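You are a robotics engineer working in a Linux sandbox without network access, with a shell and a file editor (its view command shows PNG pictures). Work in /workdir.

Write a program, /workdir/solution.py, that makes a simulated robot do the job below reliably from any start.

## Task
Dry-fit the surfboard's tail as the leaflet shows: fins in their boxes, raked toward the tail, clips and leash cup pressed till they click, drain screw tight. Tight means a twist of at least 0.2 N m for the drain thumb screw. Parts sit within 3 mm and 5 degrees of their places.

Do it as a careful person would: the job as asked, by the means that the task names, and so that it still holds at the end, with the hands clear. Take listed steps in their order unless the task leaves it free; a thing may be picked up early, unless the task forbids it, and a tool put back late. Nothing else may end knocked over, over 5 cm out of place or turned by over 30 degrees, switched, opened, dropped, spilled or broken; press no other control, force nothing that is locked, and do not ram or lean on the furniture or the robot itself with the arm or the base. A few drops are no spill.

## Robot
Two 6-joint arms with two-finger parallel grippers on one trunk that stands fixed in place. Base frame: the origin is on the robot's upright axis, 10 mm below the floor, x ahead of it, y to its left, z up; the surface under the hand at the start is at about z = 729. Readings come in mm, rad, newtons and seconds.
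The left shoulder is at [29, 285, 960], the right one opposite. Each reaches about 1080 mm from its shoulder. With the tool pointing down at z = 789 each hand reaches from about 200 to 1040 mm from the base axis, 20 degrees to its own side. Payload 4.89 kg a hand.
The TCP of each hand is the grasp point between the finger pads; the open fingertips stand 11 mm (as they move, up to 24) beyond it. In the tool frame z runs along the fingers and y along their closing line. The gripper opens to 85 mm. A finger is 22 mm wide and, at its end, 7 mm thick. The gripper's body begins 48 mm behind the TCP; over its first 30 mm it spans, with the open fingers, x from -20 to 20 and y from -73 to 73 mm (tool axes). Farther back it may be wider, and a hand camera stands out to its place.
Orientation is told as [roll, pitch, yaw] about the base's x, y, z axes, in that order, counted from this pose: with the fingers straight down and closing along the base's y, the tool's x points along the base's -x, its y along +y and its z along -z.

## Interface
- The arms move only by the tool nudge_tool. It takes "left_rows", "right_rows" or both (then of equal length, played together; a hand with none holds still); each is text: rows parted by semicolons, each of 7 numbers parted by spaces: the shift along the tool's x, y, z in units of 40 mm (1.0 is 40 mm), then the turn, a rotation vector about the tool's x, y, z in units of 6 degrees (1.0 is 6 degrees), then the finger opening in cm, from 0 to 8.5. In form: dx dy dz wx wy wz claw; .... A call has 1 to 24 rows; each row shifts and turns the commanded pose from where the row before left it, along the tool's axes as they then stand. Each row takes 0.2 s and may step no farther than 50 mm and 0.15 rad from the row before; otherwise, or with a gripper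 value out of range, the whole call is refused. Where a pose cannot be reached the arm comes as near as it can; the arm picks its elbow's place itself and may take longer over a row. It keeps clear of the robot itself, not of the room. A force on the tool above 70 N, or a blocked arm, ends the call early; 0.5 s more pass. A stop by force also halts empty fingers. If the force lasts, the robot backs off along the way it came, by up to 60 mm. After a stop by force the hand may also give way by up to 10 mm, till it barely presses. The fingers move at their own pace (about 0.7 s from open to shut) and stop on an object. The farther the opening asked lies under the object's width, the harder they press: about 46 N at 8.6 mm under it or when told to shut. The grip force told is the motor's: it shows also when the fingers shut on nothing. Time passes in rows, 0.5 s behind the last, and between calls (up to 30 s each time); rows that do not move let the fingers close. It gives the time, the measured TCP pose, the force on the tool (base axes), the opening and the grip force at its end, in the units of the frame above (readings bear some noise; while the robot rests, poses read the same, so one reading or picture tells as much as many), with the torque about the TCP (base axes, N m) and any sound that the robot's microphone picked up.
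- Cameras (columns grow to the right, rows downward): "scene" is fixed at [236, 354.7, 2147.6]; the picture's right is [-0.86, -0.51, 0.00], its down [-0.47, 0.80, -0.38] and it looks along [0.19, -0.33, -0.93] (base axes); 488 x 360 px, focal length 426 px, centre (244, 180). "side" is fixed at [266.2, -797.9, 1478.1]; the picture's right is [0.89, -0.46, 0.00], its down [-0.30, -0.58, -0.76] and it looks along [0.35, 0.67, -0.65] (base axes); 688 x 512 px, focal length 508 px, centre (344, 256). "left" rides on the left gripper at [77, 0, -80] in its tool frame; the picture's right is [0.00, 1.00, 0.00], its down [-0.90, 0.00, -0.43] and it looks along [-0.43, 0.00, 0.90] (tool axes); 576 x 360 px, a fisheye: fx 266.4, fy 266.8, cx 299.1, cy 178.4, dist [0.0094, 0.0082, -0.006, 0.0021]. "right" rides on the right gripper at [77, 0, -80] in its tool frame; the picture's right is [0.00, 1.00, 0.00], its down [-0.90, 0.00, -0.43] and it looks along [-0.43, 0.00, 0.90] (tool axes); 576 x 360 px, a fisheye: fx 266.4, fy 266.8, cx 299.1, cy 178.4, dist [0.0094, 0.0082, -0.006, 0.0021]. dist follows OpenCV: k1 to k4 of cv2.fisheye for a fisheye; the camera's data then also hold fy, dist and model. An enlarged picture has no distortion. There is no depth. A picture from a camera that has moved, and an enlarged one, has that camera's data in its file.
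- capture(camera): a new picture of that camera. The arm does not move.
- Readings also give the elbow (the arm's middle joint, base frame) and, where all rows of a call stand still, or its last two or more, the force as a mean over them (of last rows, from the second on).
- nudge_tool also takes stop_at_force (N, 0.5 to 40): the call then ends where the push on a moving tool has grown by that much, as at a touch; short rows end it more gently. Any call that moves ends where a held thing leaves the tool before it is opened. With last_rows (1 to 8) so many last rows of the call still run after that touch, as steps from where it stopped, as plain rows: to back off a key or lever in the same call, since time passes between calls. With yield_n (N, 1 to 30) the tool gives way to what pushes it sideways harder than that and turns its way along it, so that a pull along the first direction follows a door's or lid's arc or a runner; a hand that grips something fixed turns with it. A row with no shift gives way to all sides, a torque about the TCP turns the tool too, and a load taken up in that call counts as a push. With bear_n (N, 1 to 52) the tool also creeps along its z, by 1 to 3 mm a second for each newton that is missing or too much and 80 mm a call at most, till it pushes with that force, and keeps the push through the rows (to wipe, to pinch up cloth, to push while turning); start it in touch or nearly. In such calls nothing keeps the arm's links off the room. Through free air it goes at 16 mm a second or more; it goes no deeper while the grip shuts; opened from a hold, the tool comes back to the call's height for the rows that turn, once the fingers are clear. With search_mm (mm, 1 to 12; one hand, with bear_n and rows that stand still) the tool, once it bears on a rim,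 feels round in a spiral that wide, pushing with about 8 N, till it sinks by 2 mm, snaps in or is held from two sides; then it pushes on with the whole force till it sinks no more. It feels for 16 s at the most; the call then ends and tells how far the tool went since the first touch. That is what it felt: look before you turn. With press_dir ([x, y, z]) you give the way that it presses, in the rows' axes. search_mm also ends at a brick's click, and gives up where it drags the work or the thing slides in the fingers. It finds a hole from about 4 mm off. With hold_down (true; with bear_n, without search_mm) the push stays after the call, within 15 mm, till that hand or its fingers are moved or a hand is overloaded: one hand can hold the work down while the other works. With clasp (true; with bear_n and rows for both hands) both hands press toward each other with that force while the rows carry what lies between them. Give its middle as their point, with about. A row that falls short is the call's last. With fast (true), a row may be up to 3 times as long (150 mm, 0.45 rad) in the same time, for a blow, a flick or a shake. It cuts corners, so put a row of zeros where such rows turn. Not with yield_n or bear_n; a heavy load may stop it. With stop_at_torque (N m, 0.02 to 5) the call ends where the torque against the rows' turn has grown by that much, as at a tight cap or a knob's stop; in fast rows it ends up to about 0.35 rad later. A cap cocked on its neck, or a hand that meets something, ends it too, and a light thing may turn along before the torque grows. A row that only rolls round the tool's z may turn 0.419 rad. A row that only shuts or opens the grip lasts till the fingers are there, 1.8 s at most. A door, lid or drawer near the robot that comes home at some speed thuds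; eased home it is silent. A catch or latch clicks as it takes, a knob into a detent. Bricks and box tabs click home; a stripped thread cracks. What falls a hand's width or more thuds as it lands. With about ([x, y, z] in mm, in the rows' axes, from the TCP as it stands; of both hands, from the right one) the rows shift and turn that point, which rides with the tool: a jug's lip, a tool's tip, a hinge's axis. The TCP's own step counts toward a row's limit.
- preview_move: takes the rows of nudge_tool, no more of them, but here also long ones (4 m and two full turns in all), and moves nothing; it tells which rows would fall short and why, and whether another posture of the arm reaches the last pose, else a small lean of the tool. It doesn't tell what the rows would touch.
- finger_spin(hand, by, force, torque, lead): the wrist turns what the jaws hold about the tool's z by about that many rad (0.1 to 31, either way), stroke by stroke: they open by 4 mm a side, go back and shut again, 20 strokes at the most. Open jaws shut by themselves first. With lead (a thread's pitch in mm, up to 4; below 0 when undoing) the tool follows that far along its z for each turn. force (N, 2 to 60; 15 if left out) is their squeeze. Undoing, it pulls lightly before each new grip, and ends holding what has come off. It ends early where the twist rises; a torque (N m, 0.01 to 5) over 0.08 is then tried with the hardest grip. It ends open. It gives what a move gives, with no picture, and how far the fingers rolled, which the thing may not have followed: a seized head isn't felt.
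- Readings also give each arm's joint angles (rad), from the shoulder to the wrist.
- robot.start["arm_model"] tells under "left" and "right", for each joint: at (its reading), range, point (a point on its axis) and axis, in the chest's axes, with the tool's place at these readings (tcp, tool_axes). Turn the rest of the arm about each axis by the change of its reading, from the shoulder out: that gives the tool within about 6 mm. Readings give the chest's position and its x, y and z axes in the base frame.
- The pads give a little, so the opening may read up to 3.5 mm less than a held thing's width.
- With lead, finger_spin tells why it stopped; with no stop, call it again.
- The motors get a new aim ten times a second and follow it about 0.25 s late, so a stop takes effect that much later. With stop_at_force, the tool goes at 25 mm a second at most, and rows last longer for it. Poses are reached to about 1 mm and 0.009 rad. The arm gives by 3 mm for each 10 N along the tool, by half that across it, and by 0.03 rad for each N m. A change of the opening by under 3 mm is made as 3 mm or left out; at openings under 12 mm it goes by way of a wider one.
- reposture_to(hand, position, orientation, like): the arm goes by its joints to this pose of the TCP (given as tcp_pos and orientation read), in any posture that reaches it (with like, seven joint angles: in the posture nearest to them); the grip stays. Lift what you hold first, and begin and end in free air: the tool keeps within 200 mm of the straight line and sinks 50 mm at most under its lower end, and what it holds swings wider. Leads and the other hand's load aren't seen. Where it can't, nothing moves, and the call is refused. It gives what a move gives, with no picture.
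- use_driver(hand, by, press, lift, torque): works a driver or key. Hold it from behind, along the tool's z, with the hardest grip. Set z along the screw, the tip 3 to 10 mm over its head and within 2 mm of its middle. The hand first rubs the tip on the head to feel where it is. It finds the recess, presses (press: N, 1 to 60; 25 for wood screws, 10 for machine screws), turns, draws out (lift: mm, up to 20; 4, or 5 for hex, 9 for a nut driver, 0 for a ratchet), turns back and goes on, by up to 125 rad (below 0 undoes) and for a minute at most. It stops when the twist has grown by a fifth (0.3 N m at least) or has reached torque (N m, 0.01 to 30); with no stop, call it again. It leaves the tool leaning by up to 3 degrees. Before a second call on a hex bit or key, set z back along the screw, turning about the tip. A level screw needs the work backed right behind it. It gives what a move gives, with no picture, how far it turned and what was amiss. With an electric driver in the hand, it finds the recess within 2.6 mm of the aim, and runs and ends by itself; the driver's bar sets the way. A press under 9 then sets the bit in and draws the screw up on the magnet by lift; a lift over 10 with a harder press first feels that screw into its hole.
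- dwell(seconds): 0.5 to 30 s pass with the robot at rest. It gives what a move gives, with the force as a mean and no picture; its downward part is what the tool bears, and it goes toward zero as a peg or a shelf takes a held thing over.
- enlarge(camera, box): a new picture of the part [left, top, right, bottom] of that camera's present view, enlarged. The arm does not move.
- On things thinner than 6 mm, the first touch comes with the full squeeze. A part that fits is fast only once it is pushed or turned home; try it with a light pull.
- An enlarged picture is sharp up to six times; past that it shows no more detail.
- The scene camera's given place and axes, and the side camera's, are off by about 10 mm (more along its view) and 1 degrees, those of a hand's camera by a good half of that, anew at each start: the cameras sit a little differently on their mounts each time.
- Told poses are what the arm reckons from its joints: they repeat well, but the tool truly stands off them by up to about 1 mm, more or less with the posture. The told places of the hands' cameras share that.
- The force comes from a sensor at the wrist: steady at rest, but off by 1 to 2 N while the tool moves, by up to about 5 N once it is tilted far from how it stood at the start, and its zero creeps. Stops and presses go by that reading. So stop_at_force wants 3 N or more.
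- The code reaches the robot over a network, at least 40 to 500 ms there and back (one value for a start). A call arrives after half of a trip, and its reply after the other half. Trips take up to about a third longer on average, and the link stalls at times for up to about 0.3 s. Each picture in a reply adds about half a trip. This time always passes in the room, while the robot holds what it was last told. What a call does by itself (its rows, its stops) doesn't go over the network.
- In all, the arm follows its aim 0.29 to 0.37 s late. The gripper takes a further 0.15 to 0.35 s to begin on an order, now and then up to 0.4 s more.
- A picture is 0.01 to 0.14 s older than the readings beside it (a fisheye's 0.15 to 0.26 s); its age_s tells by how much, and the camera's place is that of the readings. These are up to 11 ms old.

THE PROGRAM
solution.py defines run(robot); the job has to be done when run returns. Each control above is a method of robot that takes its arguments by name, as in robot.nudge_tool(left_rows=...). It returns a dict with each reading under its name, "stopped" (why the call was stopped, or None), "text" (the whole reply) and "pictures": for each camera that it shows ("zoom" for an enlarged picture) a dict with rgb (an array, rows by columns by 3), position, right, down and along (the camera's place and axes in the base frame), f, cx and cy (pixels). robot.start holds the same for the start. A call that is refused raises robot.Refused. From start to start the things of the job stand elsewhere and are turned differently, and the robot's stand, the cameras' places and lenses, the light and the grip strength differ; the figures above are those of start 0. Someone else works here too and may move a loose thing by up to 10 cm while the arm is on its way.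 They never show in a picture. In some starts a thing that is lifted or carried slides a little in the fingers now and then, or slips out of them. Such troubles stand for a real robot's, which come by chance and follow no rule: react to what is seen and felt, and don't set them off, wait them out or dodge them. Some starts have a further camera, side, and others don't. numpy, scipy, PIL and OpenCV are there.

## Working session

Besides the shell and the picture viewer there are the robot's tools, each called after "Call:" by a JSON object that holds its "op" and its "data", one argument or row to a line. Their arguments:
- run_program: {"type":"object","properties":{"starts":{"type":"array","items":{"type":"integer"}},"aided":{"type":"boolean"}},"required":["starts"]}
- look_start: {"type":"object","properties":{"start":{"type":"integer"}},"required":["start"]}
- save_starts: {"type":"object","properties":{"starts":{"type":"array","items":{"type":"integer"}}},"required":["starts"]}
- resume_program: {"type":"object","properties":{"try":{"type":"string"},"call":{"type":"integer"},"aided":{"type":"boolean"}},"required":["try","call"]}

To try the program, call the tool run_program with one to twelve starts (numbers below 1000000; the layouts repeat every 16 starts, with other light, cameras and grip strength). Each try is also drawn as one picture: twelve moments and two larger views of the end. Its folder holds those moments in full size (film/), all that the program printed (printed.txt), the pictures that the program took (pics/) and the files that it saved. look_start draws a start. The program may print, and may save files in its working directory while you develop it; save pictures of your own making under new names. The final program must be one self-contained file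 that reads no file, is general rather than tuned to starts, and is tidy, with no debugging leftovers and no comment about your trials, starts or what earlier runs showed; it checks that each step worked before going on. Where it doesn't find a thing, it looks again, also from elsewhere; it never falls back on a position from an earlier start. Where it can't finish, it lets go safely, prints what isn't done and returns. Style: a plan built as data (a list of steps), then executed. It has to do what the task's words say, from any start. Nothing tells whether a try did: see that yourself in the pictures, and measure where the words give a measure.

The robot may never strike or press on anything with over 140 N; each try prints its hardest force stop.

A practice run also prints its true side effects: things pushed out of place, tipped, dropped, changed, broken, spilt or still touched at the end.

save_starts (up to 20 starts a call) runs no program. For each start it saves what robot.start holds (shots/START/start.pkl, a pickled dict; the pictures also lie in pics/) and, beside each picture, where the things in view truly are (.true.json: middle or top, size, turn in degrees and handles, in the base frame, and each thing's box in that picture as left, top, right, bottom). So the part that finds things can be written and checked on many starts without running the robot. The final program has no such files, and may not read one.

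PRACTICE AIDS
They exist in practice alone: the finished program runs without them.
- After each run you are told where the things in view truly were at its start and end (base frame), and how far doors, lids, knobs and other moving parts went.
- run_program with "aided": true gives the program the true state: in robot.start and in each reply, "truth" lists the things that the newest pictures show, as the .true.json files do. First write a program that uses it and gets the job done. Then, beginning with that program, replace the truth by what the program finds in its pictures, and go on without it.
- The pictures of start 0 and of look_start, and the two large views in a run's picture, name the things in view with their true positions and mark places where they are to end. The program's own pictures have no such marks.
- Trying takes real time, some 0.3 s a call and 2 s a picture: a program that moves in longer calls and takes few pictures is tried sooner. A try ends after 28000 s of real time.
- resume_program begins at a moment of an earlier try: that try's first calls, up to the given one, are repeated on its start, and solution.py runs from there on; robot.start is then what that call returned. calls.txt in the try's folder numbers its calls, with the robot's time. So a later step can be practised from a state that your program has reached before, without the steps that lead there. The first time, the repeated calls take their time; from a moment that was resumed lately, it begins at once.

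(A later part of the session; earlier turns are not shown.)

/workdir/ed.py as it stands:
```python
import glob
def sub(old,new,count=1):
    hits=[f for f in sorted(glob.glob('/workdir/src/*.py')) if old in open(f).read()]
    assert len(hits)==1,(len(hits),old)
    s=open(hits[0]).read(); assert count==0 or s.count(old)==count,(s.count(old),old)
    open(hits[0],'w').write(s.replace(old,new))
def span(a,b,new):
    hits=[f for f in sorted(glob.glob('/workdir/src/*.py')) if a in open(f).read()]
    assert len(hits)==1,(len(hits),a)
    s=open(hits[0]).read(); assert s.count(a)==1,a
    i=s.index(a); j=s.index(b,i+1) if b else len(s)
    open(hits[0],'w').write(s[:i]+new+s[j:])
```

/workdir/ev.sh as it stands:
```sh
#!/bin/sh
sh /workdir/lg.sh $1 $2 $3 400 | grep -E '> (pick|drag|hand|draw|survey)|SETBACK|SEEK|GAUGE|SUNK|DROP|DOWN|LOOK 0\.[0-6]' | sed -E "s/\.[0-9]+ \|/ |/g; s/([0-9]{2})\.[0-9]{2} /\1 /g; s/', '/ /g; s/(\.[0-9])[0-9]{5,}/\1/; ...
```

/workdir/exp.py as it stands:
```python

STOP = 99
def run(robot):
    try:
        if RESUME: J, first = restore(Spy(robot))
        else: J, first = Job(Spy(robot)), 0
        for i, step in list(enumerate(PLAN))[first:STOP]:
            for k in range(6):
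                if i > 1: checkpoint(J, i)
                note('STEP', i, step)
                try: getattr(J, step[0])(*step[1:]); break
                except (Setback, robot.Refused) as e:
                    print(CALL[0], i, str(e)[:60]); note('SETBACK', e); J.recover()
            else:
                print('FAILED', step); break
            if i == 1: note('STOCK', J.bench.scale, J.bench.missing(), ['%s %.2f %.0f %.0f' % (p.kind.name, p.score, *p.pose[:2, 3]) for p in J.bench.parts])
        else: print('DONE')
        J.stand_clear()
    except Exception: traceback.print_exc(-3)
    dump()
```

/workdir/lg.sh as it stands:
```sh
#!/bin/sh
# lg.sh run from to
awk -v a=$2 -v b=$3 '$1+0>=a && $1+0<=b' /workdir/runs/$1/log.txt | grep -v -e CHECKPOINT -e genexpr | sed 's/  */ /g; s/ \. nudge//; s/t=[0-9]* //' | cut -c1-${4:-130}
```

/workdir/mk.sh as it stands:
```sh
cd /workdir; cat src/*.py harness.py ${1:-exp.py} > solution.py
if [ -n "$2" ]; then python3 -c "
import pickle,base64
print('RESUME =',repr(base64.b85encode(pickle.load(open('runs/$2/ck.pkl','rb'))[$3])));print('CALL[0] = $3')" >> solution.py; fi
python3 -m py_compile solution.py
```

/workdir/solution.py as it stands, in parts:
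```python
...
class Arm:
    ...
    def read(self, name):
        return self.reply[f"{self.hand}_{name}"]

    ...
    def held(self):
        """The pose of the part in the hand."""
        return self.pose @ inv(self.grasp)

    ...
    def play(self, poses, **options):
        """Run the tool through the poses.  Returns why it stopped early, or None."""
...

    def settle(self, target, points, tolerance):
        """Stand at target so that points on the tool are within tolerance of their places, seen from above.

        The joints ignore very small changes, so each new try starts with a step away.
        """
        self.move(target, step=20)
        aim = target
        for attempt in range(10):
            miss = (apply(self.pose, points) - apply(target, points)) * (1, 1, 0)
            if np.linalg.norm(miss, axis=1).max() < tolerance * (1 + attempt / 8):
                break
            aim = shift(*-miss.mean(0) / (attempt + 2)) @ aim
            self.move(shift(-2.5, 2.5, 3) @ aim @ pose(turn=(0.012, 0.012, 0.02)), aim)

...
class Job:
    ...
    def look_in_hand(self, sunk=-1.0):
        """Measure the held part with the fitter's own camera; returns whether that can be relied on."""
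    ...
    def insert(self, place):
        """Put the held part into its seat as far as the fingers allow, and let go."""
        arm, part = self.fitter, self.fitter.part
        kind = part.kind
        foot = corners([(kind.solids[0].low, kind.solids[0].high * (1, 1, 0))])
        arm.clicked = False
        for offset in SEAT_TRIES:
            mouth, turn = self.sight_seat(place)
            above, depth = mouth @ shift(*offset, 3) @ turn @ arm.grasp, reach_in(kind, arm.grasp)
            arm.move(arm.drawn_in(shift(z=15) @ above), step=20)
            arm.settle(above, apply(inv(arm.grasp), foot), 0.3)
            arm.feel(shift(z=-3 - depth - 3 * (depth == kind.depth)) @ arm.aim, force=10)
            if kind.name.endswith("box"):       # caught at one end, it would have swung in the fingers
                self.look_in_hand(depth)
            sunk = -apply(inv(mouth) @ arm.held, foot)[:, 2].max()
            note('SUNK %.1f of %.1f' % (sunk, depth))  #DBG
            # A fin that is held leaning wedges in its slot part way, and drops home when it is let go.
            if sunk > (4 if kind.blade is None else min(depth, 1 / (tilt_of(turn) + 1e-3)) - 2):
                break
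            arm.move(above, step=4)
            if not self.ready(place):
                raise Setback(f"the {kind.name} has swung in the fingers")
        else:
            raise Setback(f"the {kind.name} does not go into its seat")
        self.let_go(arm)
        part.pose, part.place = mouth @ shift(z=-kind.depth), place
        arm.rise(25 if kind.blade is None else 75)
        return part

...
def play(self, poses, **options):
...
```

```bash
cd /workdir && cp -r src bak/src_1700; sh ev.sh 038_start1 342 2000 84 | grep -v -e draw_fin -e 'hand_over right .700 -150 760'
```

```text
346 GAUGE 0.93 [35 0.11 42 | -3 -32 -1]
346 > hand_over left [700 -150 760 | -22 22 1571] [-83 0.00 98 | 2718 -0 1575]
369 GAUGE 0.86 [0.99 -0.71 -1 | 11 -1 -7]
371 DROP large fin [748 2.56 759 | -2 5 3127]
376 GAUGE 0.93 [60 -0.84 37 | 6 8 -6]
376 DOWN 0 True [726 -160 813 | 569 2863 -65]
394 SEEK large fin 0.93 [676 -139 711 | 6 -1 2755] ['0.96 0.96 0.96']
394 > pick large fin [676 -139 711 | 6 -1 2755] left [-0.10 -0.00 55 | -3123 0 345] 
405 GAUGE 0.87 [-1.59 -0.29 0 | 7 -1 -4]
428 SUNK 13.8 of 13.8
455 GAUGE 0.87 [-0.24 -0.94 -0 | 13 2 -9]
458 DROP large fin [631 13 806 | -0 -3 1568]
473 SEEK large fin 0.76 [634 28 715 | -1335 -1096 1081] ['0.73 0.69 0.68']
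473 > drag large fin [634 28 715 | -1335 -1096 1081]
489 SEEK large fin 0.82 [678 -27 715 | -1336 -1072 1060] ['0.93 0.93 0.92']
489 > pick large fin [678 -27 715 | -1336 -1072 1060] right [42 -25 6 | -1568 118 -1
495 DOWN 2 True [744 -79 734 | -2143 -2145 -159]
505 SEEK large fin 0.80 [749 -122 714 | -1237 -1217 1192] ['0.94 0.94 0.94']
505 > pick large fin [749 -122 714 | -1237 -1217 1192] right [46 -24 6 | -1571 0 0] 
511 > hand_over right [700 -150 820 | -551 -300 358] [-0.10 -0.00 55 | -3123 0 345]
524 GAUGE 0.85 [-0.33 -0.28 -0 | 9 13 -6]
543 SUNK 14.0 of 13.8
558 DROP small fin [703 -212 784 | -3 -1 1657]
569 SEEK small fin 0.15 [585 -357 938 | -170 1562 -1297] ['0.85']
577 SEEK small fin 0.25 [396 -62 750 | -2098 1122 -4] ['0.35']
590 SEEK small fin 0.82 [706 -309 738 | 314 -453 1806] ['0.77 0.76 0.75']
590 > pick small fin [706 -309 738 | 314 -453 1806] left [18 -0.00 36 | -2979 0 998]
597 > hand_over left [640 -150 820 | 17 -17 1571] [-73 0.00 78 | 2718 -0 1575]
618 GAUGE 0.83 [2.64 -0.44 -2 | 2 8 11]
639 SUNK 13.9 of 13.8
665 GAUGE 0.81 [1.63 -0.58 0 | 8 -16 15]
668 DROP small fin [626 219 900 | -2 -9 1555]
678 SEEK small fin 0.30 [636 119 879 | -1626 -1992 -1581] ['0.43 0.35']
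682 SEEK small fin 0.21 [443 252 774 | 262 -1194 -327] ['0.42']
688 SEEK small fin 0.72 [637 203 789 | 1 -1 1549] ['0.81 0.75']
688 > pick small fin [637 203 789 | 1 -1 1549] right [-95 0.00 106 | 2914 -0 1175] 2
708 GAUGE 0.83 [-1.00 -0.38 1 | 4 -8 16]
721 SUNK 14.2 of 13.8
726 > pick clip [510 -180 720 | -1 -0 1445] left [-8.23 0.00 39 | 3094 -0 547] 23.7
733 DROP clip [557 -99 774 | -133 61 2182]
743 SEEK clip 0.92 [617 -180 734 | 485 -3102 11] ['0.99 0.93 0.77']
743 > pick clip [617 -180 734 | 485 -3102 11] right [-17 -0.00 -0 | -0 780 0] 23.7
749 DOWN 1 True [713 -142 743 | 2453 1016 -1024]
761 SEEK clip 0.93 [711 -143 726 | 1764 731 -1756] ['0.90 0.43 0.36']
761 > pick clip [711 -143 726 | 1764 731 -1756] left [-11 0.00 38 | 0 2622 -0] 23.7
772 GAUGE 0.93 [0.99 0.05 0 | 2 -8 -4]
785 SUNK 0.7 of 9.9
790 GAUGE 0.96 [0.29 0.32 -0 | 2 44 -0]
800 SUNK 0.3 of 9.9
806 GAUGE 0.94 [1.37 0.31 0 | 2 -4 -0]
819 SUNK 2.0 of 9.9
826 GAUGE 0.94 [0.98 0.42 0 | 2 56 0]
840 SUNK 0.8 of 9.9
845 GAUGE 0.89 [0.21 0.10 0 | 3 62 -5]
854 SUNK 0.6 of 9.9
860 GAUGE 0.90 [0.57 0.09 0 | 4 60 -5]
873 SUNK 0.7 of 9.9
878 GAUGE 0.96 [1.66 0.31 -0 | 2 1 -1]
892 SUNK 3.2 of 9.9
898 GAUGE 0.96 [0.65 0.24 -0 | 3 41 -2]
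911 SUNK 0.6 of 9.9
916 GAUGE 0.97 [0.58 0.19 0 | 3 47 -1]
916 ! the clip does not go into its seat
919 GAUGE 0.94 [-0.40 0.22 0 | 3 21 -9]
931 SUNK 0.6 of 9.9
937 GAUGE 0.93 [1.07 0.57 -0 | 2 11 3]
948 SUNK 0.2 of 9.9
954 GAUGE 0.95 [2.00 0.44 -0 | 2 11 1]
965 SUNK 1.1 of 9.9
970 GAUGE 0.95 [2.37 0.31 0 | 2 9 1]
982 SUNK 0.1 of 9.9
987 GAUGE 0.96 [1.74 0.44 -0 | 2 5 1]
999 SUNK -0.1 of 9.9
1005 GAUGE 0.95 [1.08 0.40 0 | 2 5 1]
1014 SUNK 0.2 of 9.9
1019 GAUGE 0.92 [2.22 0.40 0 | 2 10 0]
1031 SUNK 10.9 of 9.9
1038 > pick clip [504 -229 720 | -3 -2 1445] left [-8.23 0.00 39 | 3094 -0 547] 23.7
1047 DROP clip [746 304 833 | 2 3 3124]
1055 SEEK clip 0.83 [742 203 797 | 84 -2248 -2122] ['0.95 0.70 0.47']
1055 > pick clip [742 203 797 | 84 -2248 -2122] left [-0.00 24 20 | 1871 -0 0] 28.9
1061 DOWN 3 True [697 -151 741 | -2060 -2060 311]
1075 SEEK clip 0.88 [673 -152 718 | 1210 1216 1213] ['0.92 0.86 0.80']
1075 > pick clip [673 -152 718 | 1210 1216 1213] right [0.00 19 8 | 910 910 -1372] 4
1081 > hand_over right [700 -150 940 | -0 -1689 -2649] [0.00 0.00 37 | 3142 -0 0]
1097 GAUGE 0.97 [-0.18 -0.01 1 | 1 -13 3]
1109 SUNK 11.9 of 9.9
1115 > pick clip [499 -277 720 | 0 2 1437] left [-8.23 0.00 39 | 3094 -0 547] 23.7
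1124 DROP clip [549 -152 774 | -128 63 2189]
1135 SEEK clip 0.81 [616 -214 734 | -3102 449 -11] ['0.99 0.85 0.74']
1135 > pick clip [616 -214 734 | -3102 449 -11] right [-19 -0.00 -2 | -0 780 0] 23.7
1142 DOWN 1 True [694 -109 745 | 912 2202 -381]
1154 SEEK clip 0.94 [696 -110 727 | 623 1485 -619] ['0.54 0.43 0.24']
1154 > pick clip [696 -110 727 | 623 1485 -619] right [-14 -0.00 34 | 0 2621 0] 23.7
1160 DOWN 0 True [690 -157 743 | -513 2577 137]
1171 SEEK clip 0.94 [704 -151 711 | -0 -0 397] ['0.92 0.72 0.65']
1171 > pick clip [704 -151 711 | -0 -0 397] left [-8.23 0.00 39 | 3094 -0 547] 23.7
1184 GAUGE 0.74 [2.12 -0.93 0 | 1 -46 6]
1193 SUNK 10.5 of 9.9
1200 > pick clip [491 -325 720 | -1 -3 1445] left [8.23 -0.00 39 | -0 -2792 -0] 23.7
1209 DROP clip [741 3.82 805 | 0 2 -14]
1217 SEEK clip 0.82 [783 6.17 700 | 148 -158 -2074] ['0.87 0.74 0.66']
1217 > pick clip [783 6.17 700 | 148 -158 -2074] right [0.00 9.62 39 | 2002 -2002 40
1226 DOWN 0 True [711 -158 748 | -1058 -2554 -214]
1236 SEEK clip 0.84 [692 -138 718 | 1485 607 606] ['0.94 0.87 0.78']
1236 > pick clip [692 -138 718 | 1485 607 606] left [-17 17 11 | 1483 610 610] 31.9
1244 DOWN 1 True [692 -164 743 | -912 2202 381]
1259 SEEK clip 0.87 [711 -160 727 | -1767 732 1755] ['0.86 0.49 0.45']
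1259 > pick clip [711 -160 727 | -1767 732 1755] right [-14 -0.00 34 | 0 2621 0] 23.
1266 DOWN 0 True [690 -157 743 | -513 2577 137]
1277 SEEK clip 0.94 [703 -151 711 | -0 0 390] ['0.93 0.65 0.65']
1277 > pick clip [703 -151 711 | -0 0 390] left [-8.23 0.00 39 | 3094 -0 547] 23.7
1291 GAUGE 0.73 [1.05 -0.66 0 | -0 -47 6]
1302 SUNK 10.2 of 9.9
1309 > pick clip [484 -374 719 | 3 3 1442] left [8.23 -0.00 39 | -0 -2792 -0] 23.7
1317 DROP clip [611 5.89 875 | 2 -2 -15]
1325 SEEK clip 0.89 [609 6.96 710 | -2 -0 -1] ['0.76 0.40 0.40']
1325 > pick clip [609 6.96 710 | -2 -0 -1] left [0.00 0.00 38 | 2221 2221 0] 41.5
1331 DOWN 0 True [704 -151 747 | -1202 -2902 -0]
1343 SEEK clip 0.94 [703 -151 711 | -0 -0 788] ['0.93 0.72 0.65']
1343 > pick clip [703 -151 711 | -0 -0 788] left [-8.23 0.00 39 | 3094 -0 547] 23.7
1354 GAUGE 0.69 [0.37 -0.96 2 | -0 -49 5]
1366 SUNK 10.6 of 9.9
```

```bash
cd /workdir && grep -l search_mm runs/*/solution.py | sed 's/runs.//; s/.solution.py//' | tr '\n' ' '; grep -h -A1 'sear=' runs/0[01]*/log.txt | grep -v '^--' | cut -c1-230 | head -14; grep -h -B2 -A3 search_mm $(grep -l search_mm runs/*/solution.py | tail -1) | head -14; sh lg.sh 038_start1 772 860 | grep -E 'HAND|SEAT|GAUGE|stop=10'
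```

```text
012_start0 013_start0 014_start0 015_start0         for o in ((0, 0), (.6, 0), (-.6, 0), (0, .6), (0, -.6), (1.2, 0), (-1.2, 0), (0, 1.2), (0, -1.2), (2, 1.5)):
            attempt(L, m, shift(*o), 4); L.move(shift(z=m[2, 3] + 2 - (L.pose @ inv(L.grasp))[2, 3]) @ L.aim)
        L.play([L.aim] * 3, bear_n=10, search_mm=4); note('SEARCH', six(inv(m) @ L.pose @ inv(L.grasp))); J.look_in_hand(L)
        finish(J, L, m, 'rear left', 0, 50)
        checkpoint(J)
        note('COLLAR'); pick(J, L, collar, hold_at(0, 14 * s, 0))
--
        for o in ((0, 0), (.6, 0), (-.6, 0), (0, .6), (0, -.6), (1.2, 0), (-1.2, 0), (0, 1.2), (0, -1.2), (2, 1.5)):
            attempt(L, m, shift(*o)); L.move(shift(z=m[2, 3] + 2 - (L.pose @ inv(L.grasp))[2, 3]) @ L.aim)
        L.play([L.aim] * 3, bear_n=12, search_mm=4); note('SEARCH', six(inv(m) @ L.pose @ inv(L.grasp))); J.look_in_hand(L)
        finish(J, L, m, 'drain', 12, 15)
        checkpoint(J)
        note('SCREW'); pick(J, L, screw, hold_at(0, 15 * s, 0))
772 GAUGE 0.93 [0.99 0.05 0.82 | 2 -8 -4]
777 HAND 0.75 [-0.72 -0.55 -0.23 | 3 -49 -3]
778 SEAT 0.99 [0.71 -0.85 -0.10 | -0 -0 1] lean 0.00
785 l stop=10 [530.3 440.9 832.9] F [ 0.9 0. -0.3] w 15.6 TOUCH 
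790 GAUGE 0.96 [0.29 0.32 -0.10 | 2 44 -0]
795 HAND 0.71 [-1.12 0.30 0.50 | 0 8 0]
796 SEAT 0.98 [0.90 -1.14 -0.12 | -0 -0 0] lean 0.00
800 l stop=10 [530.3 442.9 832.7] F [ 1. -0.4 -0.7] w 15.6 TOUCH 
806 GAUGE 0.94 [1.37 0.31 0.03 | 2 -4 -0]
812 HAND 0.75 [-0.87 -0.11 -0.28 | 0 -54 -2]
813 SEAT 0.99 [0.32 -1.13 -0.08 | -0 -0 0] lean 0.00
819 l stop=10 [530.1 438.9 831.7] F [ 0.9 -0.6 0.4] w 15.6 TOUCH 
826 GAUGE 0.94 [0.98 0.42 0.36 | 2 56 0]
831 HAND 0.74 [-0.67 0.10 -0.27 | -0 -54 -0]
832 SEAT 0.97 [0.70 -0.99 -0.11 | -0 -0 0] lean 0.00
840 l stop=10 [529.4 440.8 833.1] F [ 1.6 0.1 -0.4] w 15.6 TOUCH 
845 GAUGE 0.89 [0.21 0.10 0.25 | 3 62 -5]
850 HAND 0.72 [-0.48 0.19 -0.33 | -0 -57 -1]
851 SEAT 0.98 [0.43 -1.17 -0.08 | -0 -0 1] lean 0.00
854 l stop=10 [530.3 441.1 833.1] F [ 1.3 -0.3 -0.6] w 15.6 TOUCH 
860 GAUGE 0.90 [0.57 0.09 0.10 | 4 60 -5]
```

```bash
cd /workdir && grep -h -B1 SEARCH runs/01[2-5]_start0/{log,printed}.txt 2>/dev/null | cut -c1-330 | head; python3 show.py 038_start1 826 831 1184 $(sh lg.sh 038_start1 1184 1193 | grep HAND | cut -d' ' -f1); sh lg.sh 038_start1 1090 1400 | grep -E 'HAND|GAUGE'
```

```text
110    . nudge l t=181 {'bear_n': 12, 'search_mm': 4} [612.5 125.8 842.3] F [ 0.  -0.8  1.1] w 31.2 stopped in row 3 (left hand): it sank and bears again, or is held from two sides; the commanded pose is now the measured one {'the left tool went since the first touch': [1.3, 0.1, -8.5]}
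110 SEARCH [8.55 0.14 -8.87 | 2 -155 -7]
--
113    . nudge l t=210 {'bear_n': 10, 'search_mm': 4} [621.2 169.9 845.2] F [ 1.1 -1.   1.3] w 16.3 stopped in row 3 (left hand): it sank and bears again, or is held from two sides; the commanded pose is now the measured one {'the left tool went since the first touch': [0.4, -2.0, -9.9], 'heard': 'snap'}
113 SEARCH [0.99 -0.15 -7.41 | -3 -20 1]
--
201    . nudge l t=325 {'bear_n': 12, 'search_mm': 4} [763.7 301.4 836.2] F [1.  0.3 2.1] w 22.0 stopped in row 3 (left hand): it sank and bears again, or is held from two sides; the commanded pose is now the measured one {'the left tool went since the first touch': [0.8, -2.1, -13.8]}
201 SEARCH [0.17 0.32 -14.14 | 0 -1 1]
1097 GAUGE 0.97 [-0.18 -0.01 1.00 | 1 -13 3]
1102 HAND 0.57 [-0.52 -0.21 0.54 | -1 -3 -1]
1184 GAUGE 0.74 [2.12 -0.93 0.51 | 1 -46 6]
1187 HAND 0.94 [-0.38 -0.26 -0.17 | 2 16 -2]
1291 GAUGE 0.73 [1.05 -0.66 0.36 | -0 -47 6]
1296 HAND 0.97 [-0.76 -0.21 -0.31 | 0 18 -2]
1354 GAUGE 0.69 [0.37 -0.96 2.27 | -0 -49 5]
1359 HAND 0.98 [-1.82 -0.14 -1.34 | 2 20 -1]
```

View /workdir/v/m.png

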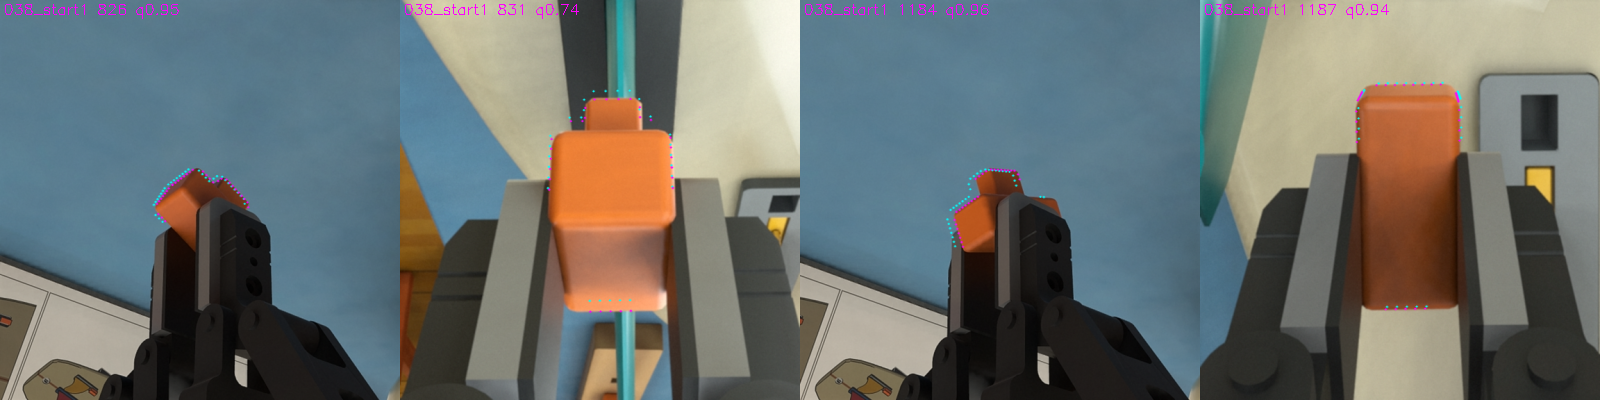

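```bash
cd /workdir && python3 - <<'E'
exec(open('/workdir/ed.py').read())
sub('''    def settle(self, target''','''    def grope(self):
        """Feel around for the hole on whose rim the held part stands."""
        self.play([self.aim] * 3, bear_n=10, search_mm=3, press_dir=(-self.aim[2, :3]).tolist())

    def settle(self, target''')
sub('''                self.look_in_hand(depth)
''','''                self.look_in_hand(depth)
            elif kind.blade is None and arm.held[2, 3] > mouth[2, 3] - 4.5:
                arm.grope()
''')
E
sh mk.sh exp.py 038_start1 917; sed -i 's/^STOP = 99/STOP = 16/' solution.py
```

```text
(no output)
```

Call:
{"op": "resume_program", "data": {
  "try": "038_start1",
  "call": 917
}}

```text
start 1: the program ran to its end; ended at 2350 s after 21 calls; force stops 0; side effects: none; picture: runs/039_start1/film.png
truly, at the start (base frame, mm): long fin box middle [738.0, -63.0, 722.0], turned -93.0 degrees; keel fin middle [871.0, -329.0, 804.0], turned 104.0 degrees; short fin box middle [614.0, -121.0, 722.0], turned -94.0 degrees; small side fin middle [673.0, -378.0, 776.0], turned 104.0 degrees; short fin box middle [849.0, -85.0, 722.0], turned -86.0 degrees; small side fin middle [722.0, -366.0, 776.0], turned 104.0 degrees; medium fin box middle [791.0, -50.0, 722.0], turned -91.0 degrees; large side fin middle [772.0, -355.0, 786.0], turned 104.0 degrees; medium fin box middle [681.0, -20.0, 722.0], turned -98.0 degrees; large side fin middle [821.0, -343.0, 786.0], turned 104.0 degrees; drain collar middle [599.0, 6.0, 722.0], turned -61.0 degrees; lock clip middle [487.0, -374.0, 732.0], turned -98.0 degrees; lock clip middle [493.0, -326.0, 732.0], turned -98.0 degrees; lock clip middle [499.0,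 -277.0, 732.0], turned -98.0 degrees; lock clip middle [506.0, -228.0, 732.0], turned -98.0 degrees; lock clip middle [512.0, -180.0, 732.0], turned -98.0 degrees
truly, at the end (base frame, mm): long fin box middle [689.0, 234.0, 781.0], turned -91.0 degrees; keel fin middle [689.0, 207.0, 860.0], turned 89.0 degrees; short fin box middle [580.0, 221.0, 781.0], turned -91.0 degrees; small side fin middle [580.0, 193.0, 832.0], turned 89.0 degrees; short fin box middle [797.0, 217.0, 781.0], turned -91.0 degrees; small side fin middle [797.0, 190.0, 832.0], turned 89.0 degrees; medium fin box middle [852.0, 368.0, 781.0], turned -91.0 degrees; large side fin middle [528.0, 345.0, 842.0], turned 89.0 degrees; medium fin box middle [528.0, 373.0, 781.0], turned -91.0 degrees; large side fin middle [852.0, 340.0, 842.0], turned 89.0 degrees; lock clip middle [487.0, -374.0, 732.0], turned -98.0 degrees; lock clip middle [493.0, -326.0, 732.0], turned -98.0 degrees; lock clip middle [499.0, -277.0, 732.0], turned -98.0 degrees; lock clip middle [506.0, -228.0, 732.0], turned -98.0 degrees; lock clip middle [530.0, 428.0, 795.0], turned 89.0 degrees; leash cup middle [686.0, 91.0, 781.0], turned -92.0 degrees
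DONE
```

```bash
cd /workdir && sh lg.sh 039_start1 917 1100 220 | grep -E 'SUNK|bear|PROUD|SETB|GAUGE'
```

```text
919 GAUGE 0.93 [-0.14 0.44 0.30 | 2 13 -1]
931 l bear=10 sear=3 [529.9 440. 822.1] F [ 1.5 -0.9 0.1] w 15.6 it sank and bears again, or is held from two sides {'the left tool went since the first touch': [-0.3, -3.3, -10.6], 'heard': 'snap'}
931 SUNK 10.9 of 9.9
936 PROUD -0.5
936 PROUD -0.5
```

```bash
cd /workdir && ls && wc -l src/*.py && cat mk.sh && cat exp.py && cat drop.py
```

```text
__pycache__
an1.py
ba0.py
ba1.py
bak
base0.py
base1.py
common.py
d2.py
dev.py
dims.py
drop.py
ed.py
ev.sh
exp.py
harness.py
lg.sh
mk.sh
mont.py
off1.py
old
pics
runs
shots
show.py
solution.py
src
start0
stats.py
sv.pkl
t_blob.py
t_board.py
t_dim.py
t_edge.py
t_fin.py
t_fin2.py
t_hand.py
t_miss.py
t_plan.py
t_rack.py
t_rim.py
t_rim2.py
t_spot.py
t_stock.py
t_x.py
v
vis0.py
   139 src/a_geom.py
   236 src/b_vision.py
   328 src/c_kit.py
   233 src/d_arm.py
   251 src/e_bench.py
   123 src/f_grasps.py
   672 src/g_job.py
  1982 total
cd /workdir; cat src/*.py harness.py ${1:-exp.py} > solution.py
if [ -n "$2" ]; then python3 -c "
import pickle,base64
print('RESUME =',repr(base64.b85encode(pickle.load(open('runs/$2/ck.pkl','rb'))[$3])));print('CALL[0] = $3')" >> solution.py; fi
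python3 -m py_compile solution.py

STOP = 99
def run(robot):
    try:
        if RESUME: J, first = restore(Spy(robot))
        else: J, first = Job(Spy(robot)), 0
        for i, step in list(enumerate(PLAN))[first:STOP]:
            for k in range(6):
                if i > 1: checkpoint(J, i)
                note('STEP', i, step)
                try: getattr(J, step[0])(*step[1:]); break
                except (Setback, robot.Refused) as e:
                    print(CALL[0], i, str(e)[:60]); note('SETBACK', e); J.recover()
            else:
                print('FAILED', step); break
            if i == 1: note('STOCK', J.bench.scale, J.bench.missing(), ['%s %.2f %.0f %.0f' % (p.kind.name, p.score, *p.pose[:2, 3]) for p in J.bench.parts])
        else: print('DONE')
        J.stand_clear()
    except Exception: traceback.print_exc(-3)
    dump()

# staged drops: the fingers are opened somewhere along a carry
LEFT = [np.inf]; RNG = [None]
_play = Arm.play
def play(self, poses, **options):
    if self.part and not options and len(poses) > 2:
        d = np.cumsum([gap(A, B)[0] for A, B in zip([self.aim] + poses, poses)])
        if d[-1] > LEFT[0]:
            k = int(np.argmax(d > LEFT[0])); LEFT[0] = np.inf
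            if k > 20: _play(self, poses[:k - 10]); poses = poses[k - 10:]; k = 10
            rows, aim, w = [], self.aim, min(85, self.width + 14)
            for i, T in enumerate(poses[:k + 3]):
                step, aim = inv(aim) @ T, T
                rows.append(" ".join(f"{v:.6f}" for v in np.r_[step[:3, 3] / 40, np.degrees(turn_of(step)) / 6, w / 10 * (i >= k)]))
            self.call("nudge_tool", **{f"{self.hand}_rows": "; ".join(rows)}); self.aim = self.pose
            note('DROP', self.part.kind.name, six(self.held))
            return "staged drop: the held thing left the tool"
        LEFT[0] -= d[-1]
    return _play(self, poses, **options)
Arm.play = play
STOP = 99; CHANCE = 1.0; SEED = 0
def run(robot):
    rng = np.random.default_rng(SEED + int(abs(sum(robot.start['left_tcp_pos'])) * 10)); out = []
    try:
        if RESUME: J, first = restore(Spy(robot))
        else: J, first = Job(Spy(robot)), 0
        for i, step in list(enumerate(PLAN))[first:STOP]:
            if i > 1 and step[1] not in HOSTS and not J.bench.fitted(HOSTS, step[2]): continue
            if i > 1 and rng.random() < CHANCE: LEFT[0] = rng.uniform(10, 800 if step[1] in TABS or step[1] == 'clip' else 520)
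            c0 = CALL[0]
            for k in range(6):
                if i > 1: checkpoint(J, i)
                note('STEP', i, step)
                try: getattr(J, step[0])(*step[1:]); out.append('%d:%d' % (k, CALL[0] - c0)); break
                except (Setback, robot.Refused) as e:
                    note('SETBACK', e); J.recover(); why = str(e)
                    if why.startswith('no ') or k == 5:
                        print('FAILED', c0, CALL[0], i, why[:50]); LEFT[0] = np.inf
                        J.stand_clear(); J.bench.parts = [p for p in J.bench.parts if p.place or not p.fallen]
                        STOCK[step[1]] = sum(p.kind.name == step[1] for p in J.bench.parts)
                        break
        print(' '.join(out[2:])); LEFT[0] = np.inf
        J.stand_clear()
    except Exception: traceback.print_exc(-3)
    dump()
```

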